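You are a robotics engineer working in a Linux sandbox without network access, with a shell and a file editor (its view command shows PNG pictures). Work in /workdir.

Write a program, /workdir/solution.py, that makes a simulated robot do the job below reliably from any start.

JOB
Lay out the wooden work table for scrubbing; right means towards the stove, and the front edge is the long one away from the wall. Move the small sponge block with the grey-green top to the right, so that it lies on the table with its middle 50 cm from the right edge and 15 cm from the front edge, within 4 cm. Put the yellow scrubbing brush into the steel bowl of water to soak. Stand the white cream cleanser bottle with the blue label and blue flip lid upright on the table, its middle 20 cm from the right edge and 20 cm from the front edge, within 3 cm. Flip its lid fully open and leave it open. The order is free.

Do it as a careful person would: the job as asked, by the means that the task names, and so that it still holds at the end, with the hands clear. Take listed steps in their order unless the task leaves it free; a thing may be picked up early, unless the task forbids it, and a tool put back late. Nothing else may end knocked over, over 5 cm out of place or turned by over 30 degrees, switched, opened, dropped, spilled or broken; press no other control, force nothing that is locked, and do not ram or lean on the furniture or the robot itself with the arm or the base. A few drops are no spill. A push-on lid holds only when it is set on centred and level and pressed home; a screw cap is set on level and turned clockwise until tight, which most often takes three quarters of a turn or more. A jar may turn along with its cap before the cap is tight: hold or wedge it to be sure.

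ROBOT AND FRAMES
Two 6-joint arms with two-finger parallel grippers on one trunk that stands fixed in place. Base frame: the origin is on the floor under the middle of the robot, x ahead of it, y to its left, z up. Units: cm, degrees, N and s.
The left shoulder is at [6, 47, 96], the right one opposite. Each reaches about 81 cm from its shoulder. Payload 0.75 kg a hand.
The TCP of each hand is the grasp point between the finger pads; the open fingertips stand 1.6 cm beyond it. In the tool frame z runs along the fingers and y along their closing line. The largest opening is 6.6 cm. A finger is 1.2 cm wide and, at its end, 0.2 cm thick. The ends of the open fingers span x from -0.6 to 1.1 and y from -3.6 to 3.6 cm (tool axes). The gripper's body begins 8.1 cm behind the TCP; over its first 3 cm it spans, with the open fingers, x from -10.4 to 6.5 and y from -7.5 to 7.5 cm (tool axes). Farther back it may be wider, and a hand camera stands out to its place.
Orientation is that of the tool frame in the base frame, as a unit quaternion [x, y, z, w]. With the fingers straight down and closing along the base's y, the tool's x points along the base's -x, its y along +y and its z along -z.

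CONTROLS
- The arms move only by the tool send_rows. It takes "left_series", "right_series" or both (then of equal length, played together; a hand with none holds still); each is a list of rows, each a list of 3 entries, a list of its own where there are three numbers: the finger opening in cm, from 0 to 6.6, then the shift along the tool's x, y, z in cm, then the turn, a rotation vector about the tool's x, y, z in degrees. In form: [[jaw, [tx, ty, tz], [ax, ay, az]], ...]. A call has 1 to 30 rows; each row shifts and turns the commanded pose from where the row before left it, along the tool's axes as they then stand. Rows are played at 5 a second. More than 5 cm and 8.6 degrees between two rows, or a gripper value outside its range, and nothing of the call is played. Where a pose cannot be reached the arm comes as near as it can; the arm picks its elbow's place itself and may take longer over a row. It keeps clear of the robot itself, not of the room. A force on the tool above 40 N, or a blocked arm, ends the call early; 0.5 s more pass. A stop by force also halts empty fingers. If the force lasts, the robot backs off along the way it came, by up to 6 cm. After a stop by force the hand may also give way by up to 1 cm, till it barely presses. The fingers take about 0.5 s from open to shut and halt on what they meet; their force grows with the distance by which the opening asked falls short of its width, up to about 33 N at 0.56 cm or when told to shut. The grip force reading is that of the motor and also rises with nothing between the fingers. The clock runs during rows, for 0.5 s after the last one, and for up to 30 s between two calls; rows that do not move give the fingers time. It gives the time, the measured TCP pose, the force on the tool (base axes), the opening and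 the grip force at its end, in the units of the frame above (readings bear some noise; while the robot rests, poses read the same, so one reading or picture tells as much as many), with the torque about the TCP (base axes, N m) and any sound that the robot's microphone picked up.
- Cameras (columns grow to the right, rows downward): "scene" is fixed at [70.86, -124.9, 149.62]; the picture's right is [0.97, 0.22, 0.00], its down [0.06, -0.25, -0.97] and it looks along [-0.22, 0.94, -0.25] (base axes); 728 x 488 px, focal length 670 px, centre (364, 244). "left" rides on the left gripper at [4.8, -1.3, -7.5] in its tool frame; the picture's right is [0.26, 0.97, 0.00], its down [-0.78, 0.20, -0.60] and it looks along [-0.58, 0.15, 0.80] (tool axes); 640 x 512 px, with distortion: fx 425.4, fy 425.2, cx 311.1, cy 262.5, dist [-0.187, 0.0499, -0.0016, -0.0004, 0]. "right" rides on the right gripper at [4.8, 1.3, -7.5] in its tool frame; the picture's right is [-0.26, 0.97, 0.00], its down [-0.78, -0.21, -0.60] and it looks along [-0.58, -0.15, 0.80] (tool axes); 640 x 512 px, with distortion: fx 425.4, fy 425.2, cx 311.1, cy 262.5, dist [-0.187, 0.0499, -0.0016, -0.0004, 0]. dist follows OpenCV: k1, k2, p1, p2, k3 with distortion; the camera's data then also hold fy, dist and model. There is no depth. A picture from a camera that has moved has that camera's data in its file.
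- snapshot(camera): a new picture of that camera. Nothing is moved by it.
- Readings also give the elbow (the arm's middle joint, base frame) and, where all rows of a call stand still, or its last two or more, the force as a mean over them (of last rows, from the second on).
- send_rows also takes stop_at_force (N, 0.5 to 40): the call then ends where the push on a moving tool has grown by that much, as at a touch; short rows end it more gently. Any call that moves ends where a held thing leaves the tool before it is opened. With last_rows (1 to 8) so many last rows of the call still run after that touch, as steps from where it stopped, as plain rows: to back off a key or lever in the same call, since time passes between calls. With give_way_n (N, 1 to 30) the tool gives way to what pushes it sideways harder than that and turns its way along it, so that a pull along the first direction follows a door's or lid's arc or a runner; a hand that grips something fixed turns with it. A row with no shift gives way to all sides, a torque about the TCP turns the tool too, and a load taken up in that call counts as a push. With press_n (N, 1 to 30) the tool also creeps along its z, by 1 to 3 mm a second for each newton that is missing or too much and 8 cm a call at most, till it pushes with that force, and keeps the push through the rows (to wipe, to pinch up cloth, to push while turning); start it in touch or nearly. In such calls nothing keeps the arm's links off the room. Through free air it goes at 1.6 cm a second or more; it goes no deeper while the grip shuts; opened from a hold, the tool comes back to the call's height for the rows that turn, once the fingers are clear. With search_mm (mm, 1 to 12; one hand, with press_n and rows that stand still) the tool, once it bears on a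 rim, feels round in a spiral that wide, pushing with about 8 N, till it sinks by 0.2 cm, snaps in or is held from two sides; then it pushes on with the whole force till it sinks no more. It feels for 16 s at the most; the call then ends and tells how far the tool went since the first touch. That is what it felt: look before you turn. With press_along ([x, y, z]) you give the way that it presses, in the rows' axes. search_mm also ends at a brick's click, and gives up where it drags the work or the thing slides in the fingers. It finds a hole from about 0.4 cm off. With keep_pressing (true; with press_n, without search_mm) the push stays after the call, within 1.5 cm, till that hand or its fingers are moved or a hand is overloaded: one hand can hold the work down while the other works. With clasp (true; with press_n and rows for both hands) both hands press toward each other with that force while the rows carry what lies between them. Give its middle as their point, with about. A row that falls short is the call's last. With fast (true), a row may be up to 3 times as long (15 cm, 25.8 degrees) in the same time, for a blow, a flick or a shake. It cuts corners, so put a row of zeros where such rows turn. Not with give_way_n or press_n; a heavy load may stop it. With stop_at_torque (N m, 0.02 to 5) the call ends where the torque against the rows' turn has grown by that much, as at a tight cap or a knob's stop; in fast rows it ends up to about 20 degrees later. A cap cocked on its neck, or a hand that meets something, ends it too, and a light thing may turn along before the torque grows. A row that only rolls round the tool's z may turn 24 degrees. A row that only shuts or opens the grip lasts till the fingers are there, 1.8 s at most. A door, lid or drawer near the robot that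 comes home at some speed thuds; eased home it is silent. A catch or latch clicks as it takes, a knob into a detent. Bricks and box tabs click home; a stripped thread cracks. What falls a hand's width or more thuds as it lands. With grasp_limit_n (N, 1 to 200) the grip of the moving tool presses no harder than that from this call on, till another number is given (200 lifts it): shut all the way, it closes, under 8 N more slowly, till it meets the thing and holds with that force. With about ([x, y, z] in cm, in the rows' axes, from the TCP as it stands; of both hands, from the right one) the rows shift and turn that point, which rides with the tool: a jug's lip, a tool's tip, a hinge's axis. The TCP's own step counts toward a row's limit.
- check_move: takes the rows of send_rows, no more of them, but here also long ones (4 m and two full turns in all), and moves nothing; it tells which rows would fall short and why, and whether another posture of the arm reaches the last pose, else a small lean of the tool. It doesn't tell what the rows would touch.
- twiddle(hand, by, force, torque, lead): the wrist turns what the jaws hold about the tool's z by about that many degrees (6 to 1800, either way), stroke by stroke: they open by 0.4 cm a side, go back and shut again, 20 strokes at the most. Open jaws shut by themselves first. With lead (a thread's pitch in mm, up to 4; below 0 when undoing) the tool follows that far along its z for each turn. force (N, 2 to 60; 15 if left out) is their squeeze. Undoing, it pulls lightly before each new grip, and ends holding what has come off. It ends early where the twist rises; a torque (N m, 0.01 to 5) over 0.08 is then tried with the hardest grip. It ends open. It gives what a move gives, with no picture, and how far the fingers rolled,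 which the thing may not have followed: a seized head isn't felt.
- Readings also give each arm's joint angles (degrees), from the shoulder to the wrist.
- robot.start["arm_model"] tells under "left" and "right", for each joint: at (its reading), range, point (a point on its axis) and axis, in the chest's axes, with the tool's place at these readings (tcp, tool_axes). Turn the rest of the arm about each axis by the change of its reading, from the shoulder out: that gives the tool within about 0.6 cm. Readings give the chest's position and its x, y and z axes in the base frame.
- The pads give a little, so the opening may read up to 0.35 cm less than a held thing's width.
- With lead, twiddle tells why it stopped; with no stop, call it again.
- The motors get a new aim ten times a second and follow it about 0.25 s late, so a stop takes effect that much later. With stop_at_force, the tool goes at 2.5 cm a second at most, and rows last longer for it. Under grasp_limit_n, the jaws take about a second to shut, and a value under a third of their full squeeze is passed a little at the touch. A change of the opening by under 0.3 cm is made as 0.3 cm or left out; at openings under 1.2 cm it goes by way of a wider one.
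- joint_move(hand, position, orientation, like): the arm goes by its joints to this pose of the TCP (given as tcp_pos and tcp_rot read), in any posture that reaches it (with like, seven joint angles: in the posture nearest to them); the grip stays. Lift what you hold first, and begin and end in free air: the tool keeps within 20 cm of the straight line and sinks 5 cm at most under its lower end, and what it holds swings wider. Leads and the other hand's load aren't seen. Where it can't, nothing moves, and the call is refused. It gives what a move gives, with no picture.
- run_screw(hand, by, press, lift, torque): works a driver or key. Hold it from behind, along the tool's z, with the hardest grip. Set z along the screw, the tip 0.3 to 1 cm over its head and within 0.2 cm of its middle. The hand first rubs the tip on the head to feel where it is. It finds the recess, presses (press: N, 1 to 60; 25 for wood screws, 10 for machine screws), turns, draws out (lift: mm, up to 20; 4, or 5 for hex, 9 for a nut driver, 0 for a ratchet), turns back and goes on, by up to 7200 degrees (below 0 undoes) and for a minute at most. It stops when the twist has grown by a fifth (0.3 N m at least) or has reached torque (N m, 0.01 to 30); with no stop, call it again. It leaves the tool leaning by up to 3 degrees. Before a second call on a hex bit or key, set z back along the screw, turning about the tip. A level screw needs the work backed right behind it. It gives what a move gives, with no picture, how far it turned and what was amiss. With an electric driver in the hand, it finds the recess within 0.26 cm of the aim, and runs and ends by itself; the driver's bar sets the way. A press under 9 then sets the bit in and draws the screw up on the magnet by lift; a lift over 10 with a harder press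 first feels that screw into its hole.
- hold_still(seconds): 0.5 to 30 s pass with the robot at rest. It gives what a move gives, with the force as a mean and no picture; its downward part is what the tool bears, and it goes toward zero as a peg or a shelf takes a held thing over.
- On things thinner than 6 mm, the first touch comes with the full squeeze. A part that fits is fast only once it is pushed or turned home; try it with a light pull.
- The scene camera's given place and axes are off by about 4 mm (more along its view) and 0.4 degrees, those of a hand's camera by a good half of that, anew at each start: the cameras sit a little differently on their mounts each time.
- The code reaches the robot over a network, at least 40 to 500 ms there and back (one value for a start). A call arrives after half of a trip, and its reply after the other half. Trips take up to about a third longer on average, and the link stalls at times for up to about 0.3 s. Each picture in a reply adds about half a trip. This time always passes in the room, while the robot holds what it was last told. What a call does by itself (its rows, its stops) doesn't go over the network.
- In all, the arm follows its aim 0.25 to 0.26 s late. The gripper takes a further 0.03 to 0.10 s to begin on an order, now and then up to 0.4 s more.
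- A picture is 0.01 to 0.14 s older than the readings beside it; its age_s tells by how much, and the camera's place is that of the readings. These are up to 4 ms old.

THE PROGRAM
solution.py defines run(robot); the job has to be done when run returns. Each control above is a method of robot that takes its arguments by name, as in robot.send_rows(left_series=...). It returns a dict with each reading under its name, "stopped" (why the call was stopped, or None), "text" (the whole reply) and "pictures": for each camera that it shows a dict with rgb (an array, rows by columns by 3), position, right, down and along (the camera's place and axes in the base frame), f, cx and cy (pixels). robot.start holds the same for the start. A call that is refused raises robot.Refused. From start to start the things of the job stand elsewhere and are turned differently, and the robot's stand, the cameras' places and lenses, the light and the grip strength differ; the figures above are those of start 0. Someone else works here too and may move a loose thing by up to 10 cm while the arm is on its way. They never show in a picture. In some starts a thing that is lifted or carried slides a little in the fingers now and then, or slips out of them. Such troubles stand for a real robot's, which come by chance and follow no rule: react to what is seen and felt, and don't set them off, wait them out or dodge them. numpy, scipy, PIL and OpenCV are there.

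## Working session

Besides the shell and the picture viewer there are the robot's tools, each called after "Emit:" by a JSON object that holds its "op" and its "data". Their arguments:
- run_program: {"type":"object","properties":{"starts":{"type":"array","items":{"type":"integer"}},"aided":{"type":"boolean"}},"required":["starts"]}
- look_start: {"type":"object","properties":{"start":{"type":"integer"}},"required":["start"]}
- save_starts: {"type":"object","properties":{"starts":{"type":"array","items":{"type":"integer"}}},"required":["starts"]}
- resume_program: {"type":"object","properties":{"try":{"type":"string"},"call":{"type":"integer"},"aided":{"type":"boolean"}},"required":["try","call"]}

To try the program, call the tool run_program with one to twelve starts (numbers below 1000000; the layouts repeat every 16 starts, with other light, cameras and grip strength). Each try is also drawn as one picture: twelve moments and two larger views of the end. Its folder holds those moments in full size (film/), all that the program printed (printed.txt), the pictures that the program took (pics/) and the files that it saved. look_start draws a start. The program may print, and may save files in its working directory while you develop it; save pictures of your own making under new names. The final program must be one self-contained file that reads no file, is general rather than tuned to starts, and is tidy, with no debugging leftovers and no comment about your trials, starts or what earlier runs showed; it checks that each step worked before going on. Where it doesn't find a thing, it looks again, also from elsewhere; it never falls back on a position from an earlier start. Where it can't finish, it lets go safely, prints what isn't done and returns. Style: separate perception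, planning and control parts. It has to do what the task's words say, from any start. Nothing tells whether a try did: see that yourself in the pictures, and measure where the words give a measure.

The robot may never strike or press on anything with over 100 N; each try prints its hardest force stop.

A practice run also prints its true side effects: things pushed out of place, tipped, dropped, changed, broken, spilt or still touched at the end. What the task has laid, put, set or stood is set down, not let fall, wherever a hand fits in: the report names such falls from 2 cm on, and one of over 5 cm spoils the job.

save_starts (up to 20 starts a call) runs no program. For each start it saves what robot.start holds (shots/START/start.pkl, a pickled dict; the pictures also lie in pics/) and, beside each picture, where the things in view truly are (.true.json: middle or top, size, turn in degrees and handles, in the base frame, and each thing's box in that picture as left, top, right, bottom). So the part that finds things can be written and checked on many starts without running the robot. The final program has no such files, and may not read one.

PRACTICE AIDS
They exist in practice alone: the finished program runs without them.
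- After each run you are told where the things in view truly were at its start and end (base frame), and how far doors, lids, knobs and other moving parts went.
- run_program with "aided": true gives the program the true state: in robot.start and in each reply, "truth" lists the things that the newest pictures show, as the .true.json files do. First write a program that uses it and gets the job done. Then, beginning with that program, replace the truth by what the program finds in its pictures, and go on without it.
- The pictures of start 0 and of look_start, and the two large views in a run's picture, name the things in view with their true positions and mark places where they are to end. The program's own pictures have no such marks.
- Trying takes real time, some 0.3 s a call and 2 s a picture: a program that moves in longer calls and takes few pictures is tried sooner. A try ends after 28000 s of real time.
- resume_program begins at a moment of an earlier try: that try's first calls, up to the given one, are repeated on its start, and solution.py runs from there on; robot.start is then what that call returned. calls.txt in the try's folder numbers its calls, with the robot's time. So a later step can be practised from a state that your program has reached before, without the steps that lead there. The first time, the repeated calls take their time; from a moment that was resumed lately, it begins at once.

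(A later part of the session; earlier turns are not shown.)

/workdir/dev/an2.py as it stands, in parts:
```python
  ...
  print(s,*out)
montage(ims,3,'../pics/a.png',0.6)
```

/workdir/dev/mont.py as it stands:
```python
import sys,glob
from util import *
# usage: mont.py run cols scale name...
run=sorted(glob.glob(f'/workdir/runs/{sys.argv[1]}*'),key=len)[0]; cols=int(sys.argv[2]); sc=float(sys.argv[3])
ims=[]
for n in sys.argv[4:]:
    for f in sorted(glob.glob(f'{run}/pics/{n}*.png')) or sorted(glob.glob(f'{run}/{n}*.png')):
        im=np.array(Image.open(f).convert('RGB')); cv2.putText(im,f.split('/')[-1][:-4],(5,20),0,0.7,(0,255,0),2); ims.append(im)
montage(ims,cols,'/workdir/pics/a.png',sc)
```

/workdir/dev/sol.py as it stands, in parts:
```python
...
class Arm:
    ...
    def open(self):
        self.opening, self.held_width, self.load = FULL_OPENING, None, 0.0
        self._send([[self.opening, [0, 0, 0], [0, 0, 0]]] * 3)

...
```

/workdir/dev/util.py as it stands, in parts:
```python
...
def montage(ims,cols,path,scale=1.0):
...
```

View /workdir/pics/a.png

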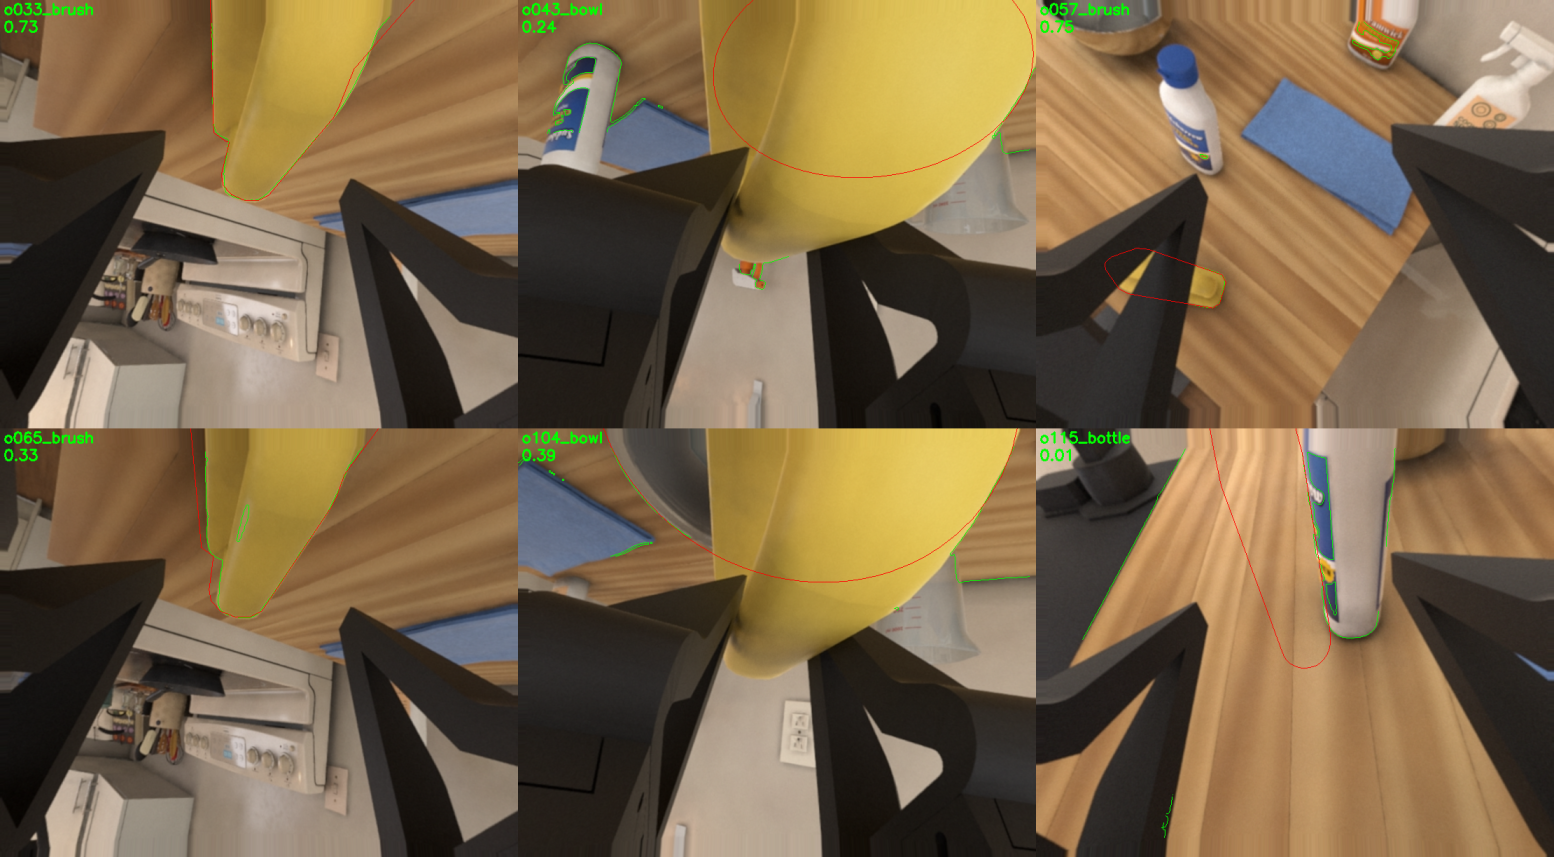

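```bash
cd /workdir/runs; sed -n '/^\[129\]/,/^\[147\]/p' 017_start12/log.txt | cut -c1-170; echo; sed -n '/^\[39\]/,/^\[66\]/p' 017_start14/log.txt | cut -c1-170; for s in 1 3 5 6 12 14; do echo "-- $s"; grep -E "find_corner" 017_start$s/log.txt | cut -c1-60 | tr '\n' ' '; echo; grep -B3 -A0 -E "right open" 017_start$s/log.txt | grep "right open" | cut -c1-90;  grep "fit bottle" 017_start$s/log.txt | cut -c1-150; done; cd ../dev; python3 mont.py 017_start14 3 0.7 o04 o05 o06
```

```text
[129] fit bottle 0.84 [ 47.1 -22.6  91. ] h37 t0  skew [-1.6  0.8 -2.6] true [47.7, -22.9, 100.3] -53.0 tilt 0 lid 150.0
[129] find_corner [ 29.  -42.3  90. ] h1 t0 (0.0s)
[129] == bottle_stands False [-1.8 -0.5  1. ]
[129] == stand_bottle
[129] route left to [ 30.  47. 116.] n46 gap 4.5 zmax 130 (0.0s)
[130] route right to [ 37.7 -13.9 105.8] n81 gap 2.9 zmax 139 (0.0s)
[133] fit bottle 0.60 [ 45.6 -21.7  91.5] h42 t0  skew [ 3.6 -3.6  0.7] true [47.7, -22.9, 100.3] -53.0 tilt 0 lid 150.0
[134]     right move [ 40.6 -17.7 104.7] err [ 0.   0.  -0.4] q [ 26.  87. -74.  99.] w 6.56
[135] fit bottle 0.50 [ 45.7 -22.3  92.3] h43 t0  skew [ 3.5 -2.7  0.6] true [47.7, -22.9, 100.3] -53.0 tilt 0 lid 150.0
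[136]     right move [ 40.6 -17.8 104.9] err [-0.  -0.1 -0.2] q [ 26.  88. -74.  99.] w 6.56
[137]     right move [ 45.7 -21.7 103.8] err [ 0.1  0.  -0.2] q [ 25.  91. -78.  91.] w 6.56
[138] TROUBLE the fingers missed it
[138]     right close [ 45.6 -21.7 103.9]  q [ 25.  91. -78.  91.] w 0.0
[138] == recover
[139]     right open [ 45.6 -21.7 103.9]  q [ 25.  91. -78.  91.] w 6.6
[140]     right move [ 38.7 -16.3 104.7] err [ 0.1 -0.  -0.7] q [ 27.  86. -73. 101.] w 6.6
[140] == bottle_stands
[140] route right to [ 38. -22. 130.] n81 gap 3.2 zmax 136 (0.1s)
[143] detect bottle 0.77 [ 48.  -23.9  90.7] h59 t0  skew [-1.5 -1.1 -1.7] true [48.7, -23.9, 100.3] -31.0 tilt 0 lid 150.0
[143] route right to [ 34.8 -38.8 133.7] n33 gap 4.5 zmax 134 (0.0s)
[145] fit bottle 0.84 [ 48.  -23.5  91. ] h59 t0  skew [-1.4  0.7 -2.5] true [48.7, -23.9, 100.3] -31.0 tilt 0 lid 150.0
[145] find_corner [ 28.6 -42.3  90. ] h1 t0 (0.0s)
[145] == bottle_stands True [-0.4 -1.4  1. ]
[145] == sponge_lies
[145] route left to [ 44.  30. 130.] n46 gap 4.5 zmax 130 (0.0s)
[147] detect sponge None

[39]     left rest [ 52.   21.9 101.2]  q [15. 84.  2. 54.] w 2.35
[40]     left open [ 52.   21.9 101.2]  q [15. 84.  2. 54.] w 6.6
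[41]     left move [ 48.9  23.4 106.6] err [ 0.1  0.1 -0.6] q [ 8. 83.  2. 62.] w 6.6
[41] == brush_soaks
[41] route left to [ 44.  30. 130.] n44 gap 3.5 zmax 130 (0.0s)
[43] detect bowl 0.74 [53.7 20.5 90.1] h-2 t0  skew [ 1.2 -0.1 -0.6] true [53.2, 21.6, 95.0] 149.0 tilt 0
[43] route left to [ 36.  46. 126.] n19 gap 4.5 zmax 130 (0.0s)
[45] detect bowl 0.73 [53.3 21.3 91. ] h-3 t0  skew [ 2.1  0.9 -0.7] true [53.2, 21.6, 95.0] 149.0 tilt 0
[45] route left to [ 30.  18. 130.] n35 gap 4.5 zmax 130 (0.0s)
[47] detect bowl 0.86 [52.6 21.1 91. ] h3 t0  skew [ 3.3 -1.  -1.2] true [53.2, 21.6, 95.0] 149.0 tilt 0
[47] brush_in False (0.0s)
[47] == brush_soaks False 
[47] == soak_brush
[47] route right to [ 38. -22. 130.] n47 gap 4.5 zmax 130 (0.0s)
[49] detect brush 0.85 [51.9 21.1 91. ] h-30 t0  skew [-4.8 -1.2  0.3] true [53.1, 21.6, 97.7] -24.0 tilt 2
[49] best_pick left 0.36 at [53.2 20.3 98. ] head -30 pitch 60 x [-0.8  0.4 -0.5] -> at [ 54.1  20.4 101.3] head -24 pitch 60 x [-0.8  0.4 -0.5] (0.1s)
[49] == hand_brush_over
[49] best_pick right 0.00 at [51.  21.6 98. ] head -105 pitch 90 x [-0.9  0.5 -0. ] -> at [ 32.3 -10.9  97. ] head 114 pitch 90 x [ 0.4 -0.9 -0. ] (0.1s)
[49] route left to [ 30.  47. 116.] n45 gap 4.5 zmax 130 (0.0s)
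[50] route right to [ 44.5  25.4 110. ] n53 gap 4.5 zmax 130 (0.0s)
[56] fit brush 0.00 [51.9 21.1 91. ] h-30 t0  skew [-2.2 -3.4 -0.3] true [53.1, 21.6, 97.7] -24.0 tilt 2
[56] TROUBLE the brush is not where it was
[56] == recover
[61]     right move [ 30.1  -0.4 105.2] err [-1.6 -3.  -2.5] q [ 47.  17.  -1. 117.] w 6.6
[61] == brush_soaks
[61] route left to [ 44.  30. 130.] n46 gap 4.5 zmax 130 (0.0s)
[63] detect bowl 0.85 [53.3 21.4 91.2] h-12 t0  skew [ 3.1 -0.1 -0.7] true [53.2, 21.6, 95.0] 149.0 tilt 0
[63] brush_in True (0.0s)
[63] == brush_soaks True 
[63] == bottle_stands
[63] route right to [ 38. -22. 130.] n47 gap 4.5 zmax 130 (0.0s)
[65] detect bottle 0.93 [53.3 -1.8 90.4] h3 t0  skew [-3.3 -3.6  0.2] true [53.9, -0.9, 100.3] -90.0 tilt 0 lid -0.0
[65] == bottle_stands False None
[65] == stand_bottle
[65] route left to [ 44.  30. 130.] n6 gap 4.5 zmax 130 (0.0s)
[67] detect sponge 0.97 [41.8 48.1 89.8] h85 t0  skew [ 2.6 -0.9 -0.6] true [41.0, 48.5, 91.4]  tilt 
[67] route left to [ 30.  47. 116.] n47 gap 4.5 zmax 130 (0.0s)
[68] route right to [ 51.7 -14.5 105.1] n32 gap 4.5 zmax 130 (0.0s)
[70] fit bottle 0.98 [55.2 -1.9 90.7] h2 t0  skew [-3.8 -2.2  1.1] true [53.9, -0.9, 100.3] -90.0 tilt 0 lid -0.0
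[73]     right move [ 54.3  -8.1 104.6] err [-0.   0.2  0.2] q [33. 79. 96. 58.] w 6.6
[74] fit bottle 0.88 [55.  -2.2 91. ] h3 t0  skew [-4.  -2.8  1. ] true [53.9, -0.9, 100.3] -90.0 tilt 0 lid -0.0
[76]     right move [ 54.1  -8.7 104.5] err [-0.1 -0.1 -0.1] q [33. 79. 95. 60.] w 6.6
[79]     right move [ 54.9  -2.2 103.4] err [-0.1  0.  -0.1] q [41. 67. 95. 54.] w 6.6
[80]     right close [ 54.8  -2.3 103.4]  q [41. 67. 95. 54.] w 4.54
[81]     right rest [ 54.8  -2.3 103.4]  q [41. 67. 95. 54.] w 4.54
[81] == carry_bottle
[81] pivot_before_sweep 0 (0.2s)
[82]     right rest [ 54.8  -2.3 103.4]  q [40. 67. 95. 54.] w 4.54
[86]     right rest [ 43.7  -3.3 103.7]  q [40. 67. 84. 83.] w 4.49
[86] == flip_lid
[86] route left to [ 42.8   5.7 110.3] n28 gap 4.1 zmax 116 (0.0s)
[87] == lid_is_open
[88] read_cap bottle 0.97 [43.4 -1.9 90.4] h35 t2 0 skew [ 1.2 -0.7 -0.2] true [42.6, -2.4, 100.3] -62.0 tilt 0 lid -0.0
[88] == lid_is_open False 
[90]     left move [ 43.7   3.2 109.4] err [ 0.2 -0.  -0.3] q [ 17.  93. -93.  47.] w 6.6
[90] == lid_is_open
[91] read_cap bottle 0.97 [43.4 -1.7 90.5] h25 t1 0 skew [ 0.7 -1.6 -1.3] true [42.6, -2.4, 100.3] -62.0 tilt 0 lid -0.0
[91] == lid_is_open False 
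[95]     left move [ 43.8  -1.2 109.1] err [-0.1  0.1  0.2] q [ 21.  85. -92.  41.] w 6.6
[97]     left push_up [ 45.7  -1.1 112.4]  q [ 23.  76. -83.  43.] w 6.6
[100]     left move [ 50.6  -0.3 116.9] err [-0.   0.1  0.4] q [ 30.  56. -72.  50.] w 6.6
[101]     left move [ 49.6   8.6 117.9] err [ 0.1  0.2 -0.8] q [ 18.  73. -77.  57.] w 6.6
[102]     left move [ 42.7   7.6 110.4] err [-0.1  0.2 -0.4] q [ 10. 100. -91.  50.] w 6.6
[103]     right open [ 43.7  -3.4 103.4]  q [40. 67. 84. 83.] w 6.58
[104]     right close [ 43.7  -3.4 103.4]  q [40. 68. 84. 83.] w 4.46
[105]     right rest [ 43.7  -3.4 103.4]  q [40. 68. 84. 83.] w 4.46
[105] == lid_is_open
[106] read_cap bottle 0.88 [44.6 -2.2 90.2] h25 t3 150 skew [ 2.4 -0.2  0.4] true [42.6, -2.6, 100.3] -62.0 tilt 0 lid 150.0
[106] == lid_is_open True 
[106] route left to [ 30.  47. 116.] n28 gap 3.9 zmax 116 (0.0s)
[107] == carry_bottle
[107] pivot_before_sweep 0 (0.3s)
[108]     right rest [ 43.7  -3.4 103.4]  q [40. 68. 84. 83.] w 4.46
[113]     right rest [ 42.9 -18.4 103.3]  q [ 40.  66.  71. 114.] w 4.46
[114]     right open [ 42.9 -18.5 103.1]  q [ 40.  67.  71. 113.] w 6.55
[115]     right move [ 49.1 -24.6 104.7] err [ 0.1 -0.  -0.7] q [ 53.  39.  77. 125.] w 6.55
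[115] == bottle_stands
[115] route right to [ 29.1 -34.1 133.7] n60 gap 3.3 zmax 134 (0.0s)
[118] fit bottle 0.87 [ 41.7 -18.2  90.4] h46 t0  skew [-3.  -2.6 -0.8] true [42.2, -17.9, 100.3] -43.0 tilt 0 lid 150.0
[118] find_corner [ 23.7 -37.9  90. ] h-0 t0 (0.0s)
[118] == bottle_stands False [-2.1 -0.2  0.4]
[118] == stand_bottle
[118] route right to [ 31.1 -11.1 105.2] n80 gap 4.5 zmax 140 (0.0s)
[121] fit bottle 0.54 [ 41.1 -18.1  91. ] h49 t0  skew [ 0.3 -3.3  2. ] true [42.2, -17.9, 100.3] -43.0 tilt 0 lid 150.0
[122]     right move [ 35.5 -14.8 104.2] err [-0.1  0.1 -0.4] q [ 24.  91. -71.  99.] w 6.55
[123] fit bottle 0.76 [ 41.8 -19.3  89.8] h48 t0  skew [-2.9 -1.8  2.3] true [42.2, -17.9, 100.3] -43.0 tilt 0 lid 150.0
[124]     right move [ 36.4 -16.  103.1] err [-0.  -0.1 -0.3] q [ 23.  93. -71.  97.] w 6.55
[125]     right move [ 41.7 -19.6 102. ] err [-0.1 -0.2 -0.2] q [ 22.  97. -75.  90.] w 6.55
[126]     right close [ 41.8 -19.6 102.1]  q [ 22.  97. -75.  89.] w 4.68
[127]     right rest [ 41.7 -19.6 102.1]  q [ 22.  97. -75.  89.] w 4.68
[127] == carry_bottle
[127] pivot_before_sweep 0 (0.4s)
[128]     right rest [ 41.7 -19.6 102.1]  q [ 22.  97. -75.  89.] w 4.68
[133]     right rest [ 43.4 -20.4 102.1]  q [ 22.  97. -76.  87.] w 4.68
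[133] pivot_before_sweep 0 (0.4s)
[134]     right rest [ 43.4 -20.4 102.1]  q [ 22.  97. -76.  87.] w 4.68
[139]     right rest [ 42.9 -20.1 102.1]  q [ 22.  97. -76.  87.] w 4.68
[140]     right open [ 42.9 -20.  102. ]  q [ 22.  97. -75.  87.] w 6.58
[141]     right move [ 35.2 -15.4 103.1] err [-0.2 -0.  -0.6] q [ 23.  92. -69.  98.] w 6.58
[141] == bottle_stands
[141] route right to [ 29.1 -34.1 133.7] n78 gap 2.9 zmax 140 (0.0s)
[144] fit bottle 0.83 [ 42.7 -18.6  90.5] h47 t0  skew [-3.1 -2.6 -0.7] true [43.3, -18.3, 100.3] -42.0 tilt 0 lid 150.0
[144] find_corner [ 23.7 -37.9  90. ] h-0 t0 (0.0s)
[144] == bottle_stands True [-1.  -0.6  0.5]
[144] == sponge_lies
[144] == sponge_lies False 
[144] == move_sponge
[144] best_pick left 0.81 at [41.8 48.1 92. ] head -95 pitch 62 x [ 0.1  0.9 -0.5] -> at [38.  12.1 92.2] head -20 pitch 62 x [-0.8  0.3 -0.5] (0.0s)
[144] route right to [ 30. -47. 116.] n45 gap 4.5 zmax 134 (0.0s)
[145] route left to [42.8 60.4 99. ] n37 gap 4.5 zmax 116 (0.0s)
[147] fit sponge 0.98 [41.3 49.2 90.2] h84 t0  skew [-0.2  1.1 -3.7] true [41.0, 48.5, 91.4]  tilt 
[148]     left move [41.4 51.1 95.5] err [-0.1  0.  -0.4] q [  8. 104. -27.  80.] w 6.6
[149] fit sponge 0.99 [41.4 49.1 90.2] h84 t0  skew [ 0.1  1.4 -3.7] true [41.0, 48.5, 91.4]  tilt 
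[150]     left move [41.6 50.9 95.8] err [ 0.  -0.1 -0.1] q [  8. 104. -27.  79.] w 6.6
[152]     left move [43.6 50.8 96. ] err [ 0.  -0.1 -0.1] q [ 26.  79. -18. 106.] w 6.6
[154]     left move [43.4 49.6 93.4] err [-0.  -0.  -0.3] q [ 27.  83. -18. 101.] w 6.6
[155]     left move [41.1 50.  93.4] err [-0.1  0.2 -0.3] q [ 23.  90. -18.  99.] w 6.6
[156]     left move [39.3 49.6 92.4] err [-0.2  0.2 -0. ] q [  6. 114. -28.  72.] w 6.6
[157]     left close [39.2 49.5 92.4]  q [  6. 114. -28.  71.] w 4.68
[158]     left move [39.  49.7 95. ] err [-0.2  0.1 -0.2] q [  3. 112. -27.  76.] w 4.68
[158] route left to [38.  12.1 95. ] n101 gap 3.4 zmax 101 (0.2s)
[161]     left move [38.2 12.  94.2] err [ 0.1 -0.1  0. ] q [ 12. 102.  26.  45.] w 4.68
[162]     left move [38.  12.1 92.1] err [-0.   0.   0.3] q [ 13. 105.  29.  40.] w 4.37
[163]     left rest [38.  12.1 92.1]  q [ 13. 106.  30.  40.] w 4.39
[164]     left open [38.2 12.5 92.2]  q [ 13. 106.  29.  40.] w 6.5
[165]     left move [34.7 13.8 97.6] err [-0.3  0.1 -0.7] q [  4. 107.  26.  49.] w 6.6
[165] == sponge_lies
[165] route left to [ 30.7  19.4 101.8] n18 gap 3.6 zmax 102 (0.0s)
[167] fit sponge 0.98 [39.  12.2 90.7] h160 t0  skew [ 2.9 -1.2 -3.1] true [39.5, 12.4, 91.4]  tilt 
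[167] == sponge_lies True 
[167] == brush_soaks
[167] route left to [ 44.  30. 130.] n46 gap 4.5 zmax 130 (0.0s)
[169] detect bowl 0.85 [53.1 21.4 91.2] h-1 t0  skew [ 3.   0.1 -0.7] true [53.2, 21.6, 95.0] 149.0 tilt 0
[169] brush_in True (0.0s)
[169] == brush_soaks True 
[169] == bottle_stands
[169] route right to [ 29.1 -34.1 133.7] n45 gap 4.5 zmax 134 (0.0s)
[171] fit bottle 0.83 [ 42.4 -18.4  90.5] h47 t0  skew [-2.9 -2.4 -0.4] true [43.3, -18.3, 100.3] -42.0 tilt 0 lid 150.0
[171] find_corner [ 23.3 -37.5  90. ] h-0 t0 (0.0s)
[171] == bottle_stands True [-0.9 -0.9  0.5]
[171] == sponge_lies
[171] route left to [ 30.7  19.4 101.8] n45 gap 4.5 zmax 129 (0.0s)
[173] fit sponge 0.98 [38.9 12.2 90.7] h160 t0  skew [ 2.5 -1.2 -3. ] true [39.5, 12.4, 91.4]  tilt 
[173] == sponge_lies True 
[173] route left to [ 30.  47. 116.] n38 gap 4.5 zmax 116 (0.0s)
[174] route right to [ 30. -47. 116.] n45 gap 4.5 zmax 134 (0.0s)
[175] cpu 86.858928018
-- 1
[10] find_corner [ 22.9 -37.4  90. ] h-0 t0 (0.0s) [12] find_corner [ 22.9 -37.   90. ] h-0 t0 (0.0s) 
[26]     right open [ 32.4 -10.8  97.3]  q [18. 83.  9. 79.] w 6.54
[115] fit bottle 0.01 [48.1 -1.1 90.8] h2 t0  skew [-2.7 -3.2  2.2] true [50.1, 0.7, 100.3] -90.0 tilt 0 lid -0.0
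-- 3
[10] find_corner [ 28.5 -42.8  90. ] h0 t0 (0.0s) [12] find_corner [ 28.5 -42.4  90. ] h0 t0 (0.0s) [117] find_corner [ 29.3 -42.4  90. ] h0 t0 (0.0s) [143] find_corner [ 29.3 -42.4  90. ] h0 t0 (0.0s) 
[38]     right open [36.8 -9.6 95.7]  q [28. 71. 16. 84.] w 6.61
[103]     right open [ 43.5  -3.8 102.3]  q [38. 71. 82. 81.] w 6.61
[114]     right open [ 48.  -22.9 102.3]  q [ 38.  69.  70. 105.] w 6.61
[71] fit bottle 0.96 [51.4 -4.9 89.9] h0 t0  skew [ 0.5 -0.6 -1.2] true [51.4, -5.6, 100.3] -90.0 tilt 0 lid -0.0
[74] fit bottle 0.90 [51.2 -5.1 89.9] h3 t0  skew [-0.3 -1.  -1.4] true [51.4, -5.6, 100.3] -90.0 tilt 0 lid -0.0
[117] fit bottle 0.75 [ 48.  -23.5  90. ] h27 t0  skew [ 0.3 -0.4  0.3] true [48.4, -23.7, 100.3] -64.0 tilt 0 lid 150.0
[143] fit bottle 0.77 [ 48.2 -23.4  89.9] h27 t0  skew [ 0.2 -0.7  0.4] true [48.4, -23.7, 100.3] -64.0 tilt 0 lid 150.0
-- 5
[10] find_corner [ 23.1 -38.1  90. ] h0 t0 (0.0s) [12] find_corner [ 23.1 -37.7  90. ] h0 t0 (0.0s) [113] find_corner [ 23.9 -38.1  90. ] h0 t0 (0.0s) [139] find_corner [ 23.9 -37.7  90. ] h0 t0 (0.0s) [164] find_corner [ 23.9 -38.1  90. ] h0 t0 (0.0s) 
[30]     right open [31.8 -1.9 96.8]  q [26. 72. 15. 72.] w 6.59
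[92]     right open [ 43.8  -3.5 103.3]  q [36. 74. 84. 77.] w 6.55
[110]     right open [ 42.5 -18.  103.4]  q [ 35.  73.  70. 107.] w 6.55
[135]     right open [ 41.8 -18.9 102.9]  q [ 25.  95. -78.  93.] w 6.59
[60] fit bottle 0.99 [50.6 -2.8 91.4] h3 t0  skew [-2.8  3.1 -0.7] true [49.7, -1.6, 100.3] -90.0 tilt 0 lid -0.0
[64] fit bottle 0.93 [50.6 -2.7 91.1] h-1 t0  skew [-3.1  2.7 -0.5] true [49.7, -1.6, 100.3] -90.0 tilt 0 lid -0.0
[113] fit bottle 0.86 [ 41.5 -18.2  90.9] h39 t0  skew [ 1.3  0.6 -3.8] true [42.1, -17.9, 100.3] -51.0 tilt 0 lid 150.0
[116] fit bottle 0.74 [ 39.9 -17.9  90.9] h43 t0  skew [ 3.6 -1.3 -1.2] true [42.1, -17.9, 100.3] -51.0 tilt 0 lid 150.0
[118] fit bottle 0.73 [ 40.8 -18.8  90. ] h40 t0  skew [ 3.  -1.5 -0.9] true [42.1, -17.9, 100.3] -51.0 tilt 0 lid 150.0
[139] fit bottle 0.81 [ 43.1 -19.1  90.8] h46 t0  skew [ 1.5  0.7 -3.5] true [43.7, -19.0, 100.3] -44.0 tilt 0 lid 150.0
[164] fit bottle 0.80 [ 43.1 -19.2  90.9] h46 t0  skew [ 1.2  0.7 -3.5] true [43.7, -19.0, 100.3] -44.0 tilt 0 lid 150.0
-- 6
[10] find_corner [ 28.6 -38.3  90. ] h1 t0 (0.0s) [12] find_corner [ 28.6 -38.3  90. ] h1 t0 (0.0s) [129] find_corner [ 29.  -38.3  90. ] h1 t0 (0.0s) [154] find_corner [ 29.  -37.9  90. ] h1 t0 (0.0s) [175] find_corner [ 29.  -37.9  90. ] h1 t0 (0.0s) 
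[43]     right open [36.7 -9.6 96.8]  q [26. 71.  1. 83.] w 6.56
[107]     right open [ 43.6  -3.4 102.9]  q [40. 68. 82. 82.] w 6.6
[126]     right open [ 47.8 -18.6 102.9]  q [ 38.  70.  75. 100.] w 6.6
[172]     right open [ 49.3 -18.7 102.9]  q [39. 69. 78. 99.] w 6.6
[74] fit bottle 0.98 [52.1  1.5 90.6] h0 t0  skew [-0.6 -2.3  1. ] true [51.8, 2.0, 100.3] -90.0 tilt 0 lid -0.0
[77] fit bottle 0.93 [52.   1.6 90.3] h3 t0  skew [-0.8 -2.6  0.9] true [51.8, 2.0, 100.3] -90.0 tilt 0 lid -0.0
[129] fit bottle 0.83 [ 47.2 -18.5  90.4] h34 t0  skew [-2.2 -1.6  0.9] true [47.6, -18.2, 100.3] -56.0 tilt 0 lid 150.0
[154] fit bottle 0.83 [ 46.9 -18.2  90.4] h34 t0  skew [-2.1 -1.5  1.6] true [47.6, -18.2, 100.3] -56.0 tilt 0 lid 150.0
[157] fit bottle 0.75 [ 47.8 -18.5  90.6] h35 t0  skew [ 0.9 -1.4  0. ] true [47.6, -18.2, 100.3] -56.0 tilt 0 lid 150.0
[160] fit bottle 0.77 [ 47.8 -18.7  90.6] h37 t0  skew [ 0.4 -2.  -0. ] true [47.6, -18.2, 100.3] -56.0 tilt 0 lid 150.0
[175] fit bottle 0.79 [ 48.3 -18.4  90.5] h31 t0  skew [-2.2 -1.5  1.7] true [49.0, -18.2, 100.3] -60.0 tilt 0 lid 150.0
-- 12
[10] find_corner [ 28.7 -43.1  90. ] h1 t0 (0.0s) [12] find_corner [ 28.6 -42.7  90. ] h1 t0 (0.0s) [104] find_corner [ 29.  -42.7  90. ] h1 t0 (0.0s) [129] find_corner [ 29.  -42.3  90. ] h1 t0 (0.0s) [145] find_corner [ 28.6 -42.3  90. ] h1 t0 (0.0s) 
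[30]     right open [37.9 -4.3 97.5]  q [26. 77. 34. 66.] w 6.56
[91]     right open [ 44.   -3.2 103.8]  q [39. 68. 83. 81.] w 6.6
[101]     right open [ 48.2 -23.  103.7]  q [ 39.  65.  71. 108.] w 6.56
[139]     right open [ 45.6 -21.7 103.9]  q [ 25.  91. -78.  91.] w 6.6
[58] fit bottle 0.76 [56.7 -5.5 90.6] h3 t0  skew [-1.7  1.9  1.9] true [55.8, -5.3, 100.3] -90.0 tilt 0 lid -0.0
[62] fit bottle 0.92 [56.7 -6.5 91.2] h3 t0  skew [-2.8  1.1  1.8] true [55.8, -5.3, 100.3] -90.0 tilt 0 lid -0.0
[104] fit bottle 0.83 [ 47.3 -22.7  90.9] h37 t0  skew [-1.3  0.6 -3.3] true [47.7, -22.9, 100.3] -53.0 tilt 0 lid 150.0
[129] fit bottle 0.84 [ 47.1 -22.6  91. ] h37 t0  skew [-1.6  0.8 -2.6] true [47.7, -22.9, 100.3] -53.0 tilt 0 lid 150.0
[133] fit bottle 0.60 [ 45.6 -21.7  91.5] h42 t0  skew [ 3.6 -3.6  0.7] true [47.7, -22.9, 100.3] -53.0 tilt 0 lid 150.0
[135] fit bottle 0.50 [ 45.7 -22.3  92.3] h43 t0  skew [ 3.5 -2.7  0.6] true [47.7, -22.9, 100.3] -53.0 tilt 0 lid 150.0
[145] fit bottle 0.84 [ 48.  -23.5  91. ] h59 t0  skew [-1.4  0.7 -2.5] true [48.7, -23.9, 100.3] -31.0 tilt 0 lid 150.0
-- 14
[12] find_corner [ 22.9 -37.9  90. ] h-0 t0 (0.0s) [14] find_corner [ 22.9 -37.9  90. ] h-0 t0 (0.0s) [118] find_corner [ 23.7 -37.9  90. ] h-0 t0 (0.0s) [144] find_corner [ 23.7 -37.9  90. ] h-0 t0 (0.0s) [171] find_corner [ 23.3 -37.5  90. ] h-0 t0 (0.0s) 
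[103]     right open [ 43.7  -3.4 103.4]  q [40. 67. 84. 83.] w 6.58
[114]     right open [ 42.9 -18.5 103.1]  q [ 40.  67.  71. 113.] w 6.55
[140]     right open [ 42.9 -20.  102. ]  q [ 22.  97. -75.  87.] w 6.58
[70] fit bottle 0.98 [55.2 -1.9 90.7] h2 t0  skew [-3.8 -2.2  1.1] true [53.9, -0.9, 100.3] -90.0 tilt 0 lid -0.0
[74] fit bottle 0.88 [55.  -2.2 91. ] h3 t0  skew [-4.  -2.8  1. ] true [53.9, -0.9, 100.3] -90.0 tilt 0 lid -0.0
[118] fit bottle 0.87 [ 41.7 -18.2  90.4] h46 t0  skew [-3.  -2.6 -0.8] true [42.2, -17.9, 100.3] -43.0 tilt 0 lid 150.0
[121] fit bottle 0.54 [ 41.1 -18.1  91. ] h49 t0  skew [ 0.3 -3.3  2. ] true [42.2, -17.9, 100.3] -43.0 tilt 0 lid 150.0
[123] fit bottle 0.76 [ 41.8 -19.3  89.8] h48 t0  skew [-2.9 -1.8  2.3] true [42.2, -17.9, 100.3] -43.0 tilt 0 lid 150.0
[144] fit bottle 0.83 [ 42.7 -18.6  90.5] h47 t0  skew [-3.1 -2.6 -0.7] true [43.3, -18.3, 100.3] -42.0 tilt 0 lid 150.0
[171] fit bottle 0.83 [ 42.4 -18.4  90.5] h47 t0  skew [-2.9 -2.4 -0.4] true [43.3, -18.3, 100.3] -42.0 tilt 0 lid 150.0
```

View /workdir/pics/a.png

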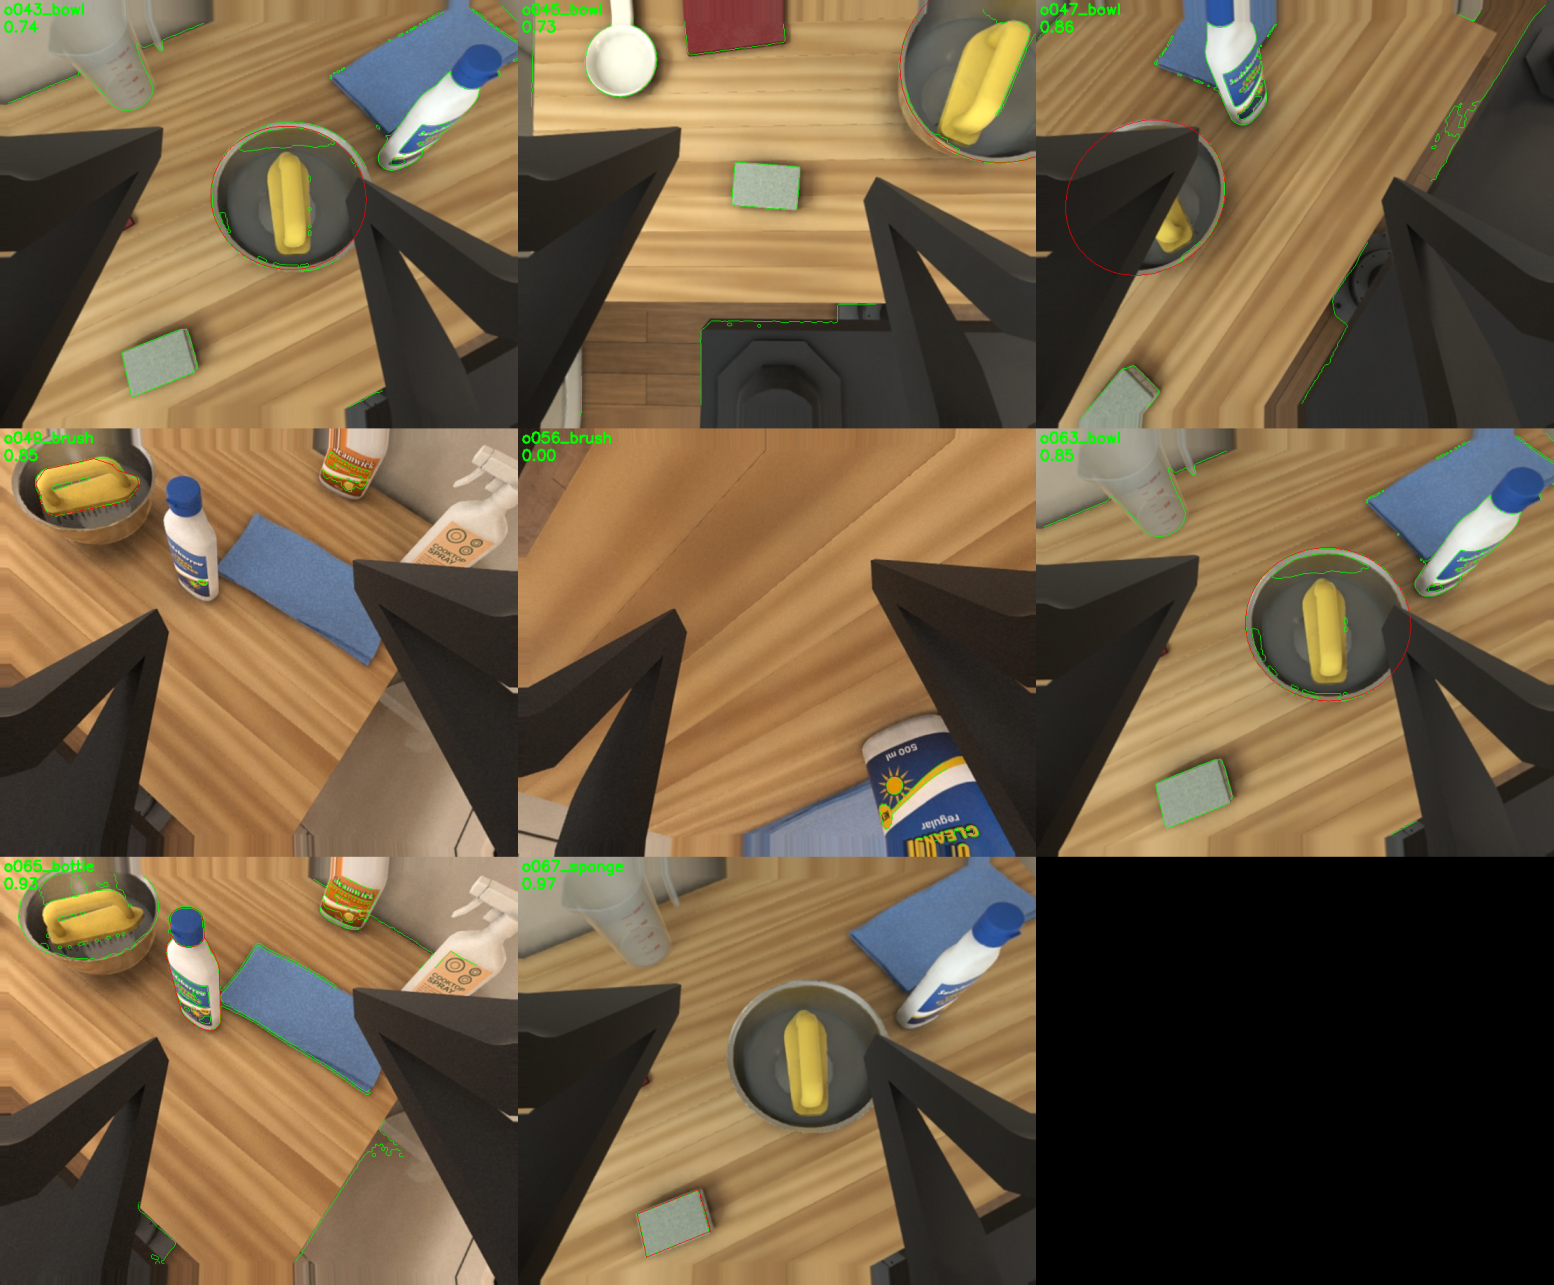

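```bash
cd /workdir/dev; python3 - <<'EOF'
from util import *
fs=['017_start12/o133','017_start12/o135','017_start12/o058','017_start14/o121','017_start14/o123','017_start14/o074','017_start5/o116','017_start5/o118','017_start6/o157']
ims=[]
for f in fs:
    im=np.array(Image.open(f'../runs/{f}_bottle.png').convert('RGB')); cv2.putText(im,f,(5,20),0,0.7,(0,255,0),2); ims.append(im)
montage(ims,3,'../pics/a.png',0.7)
EOF
```

```text
(no output)
```

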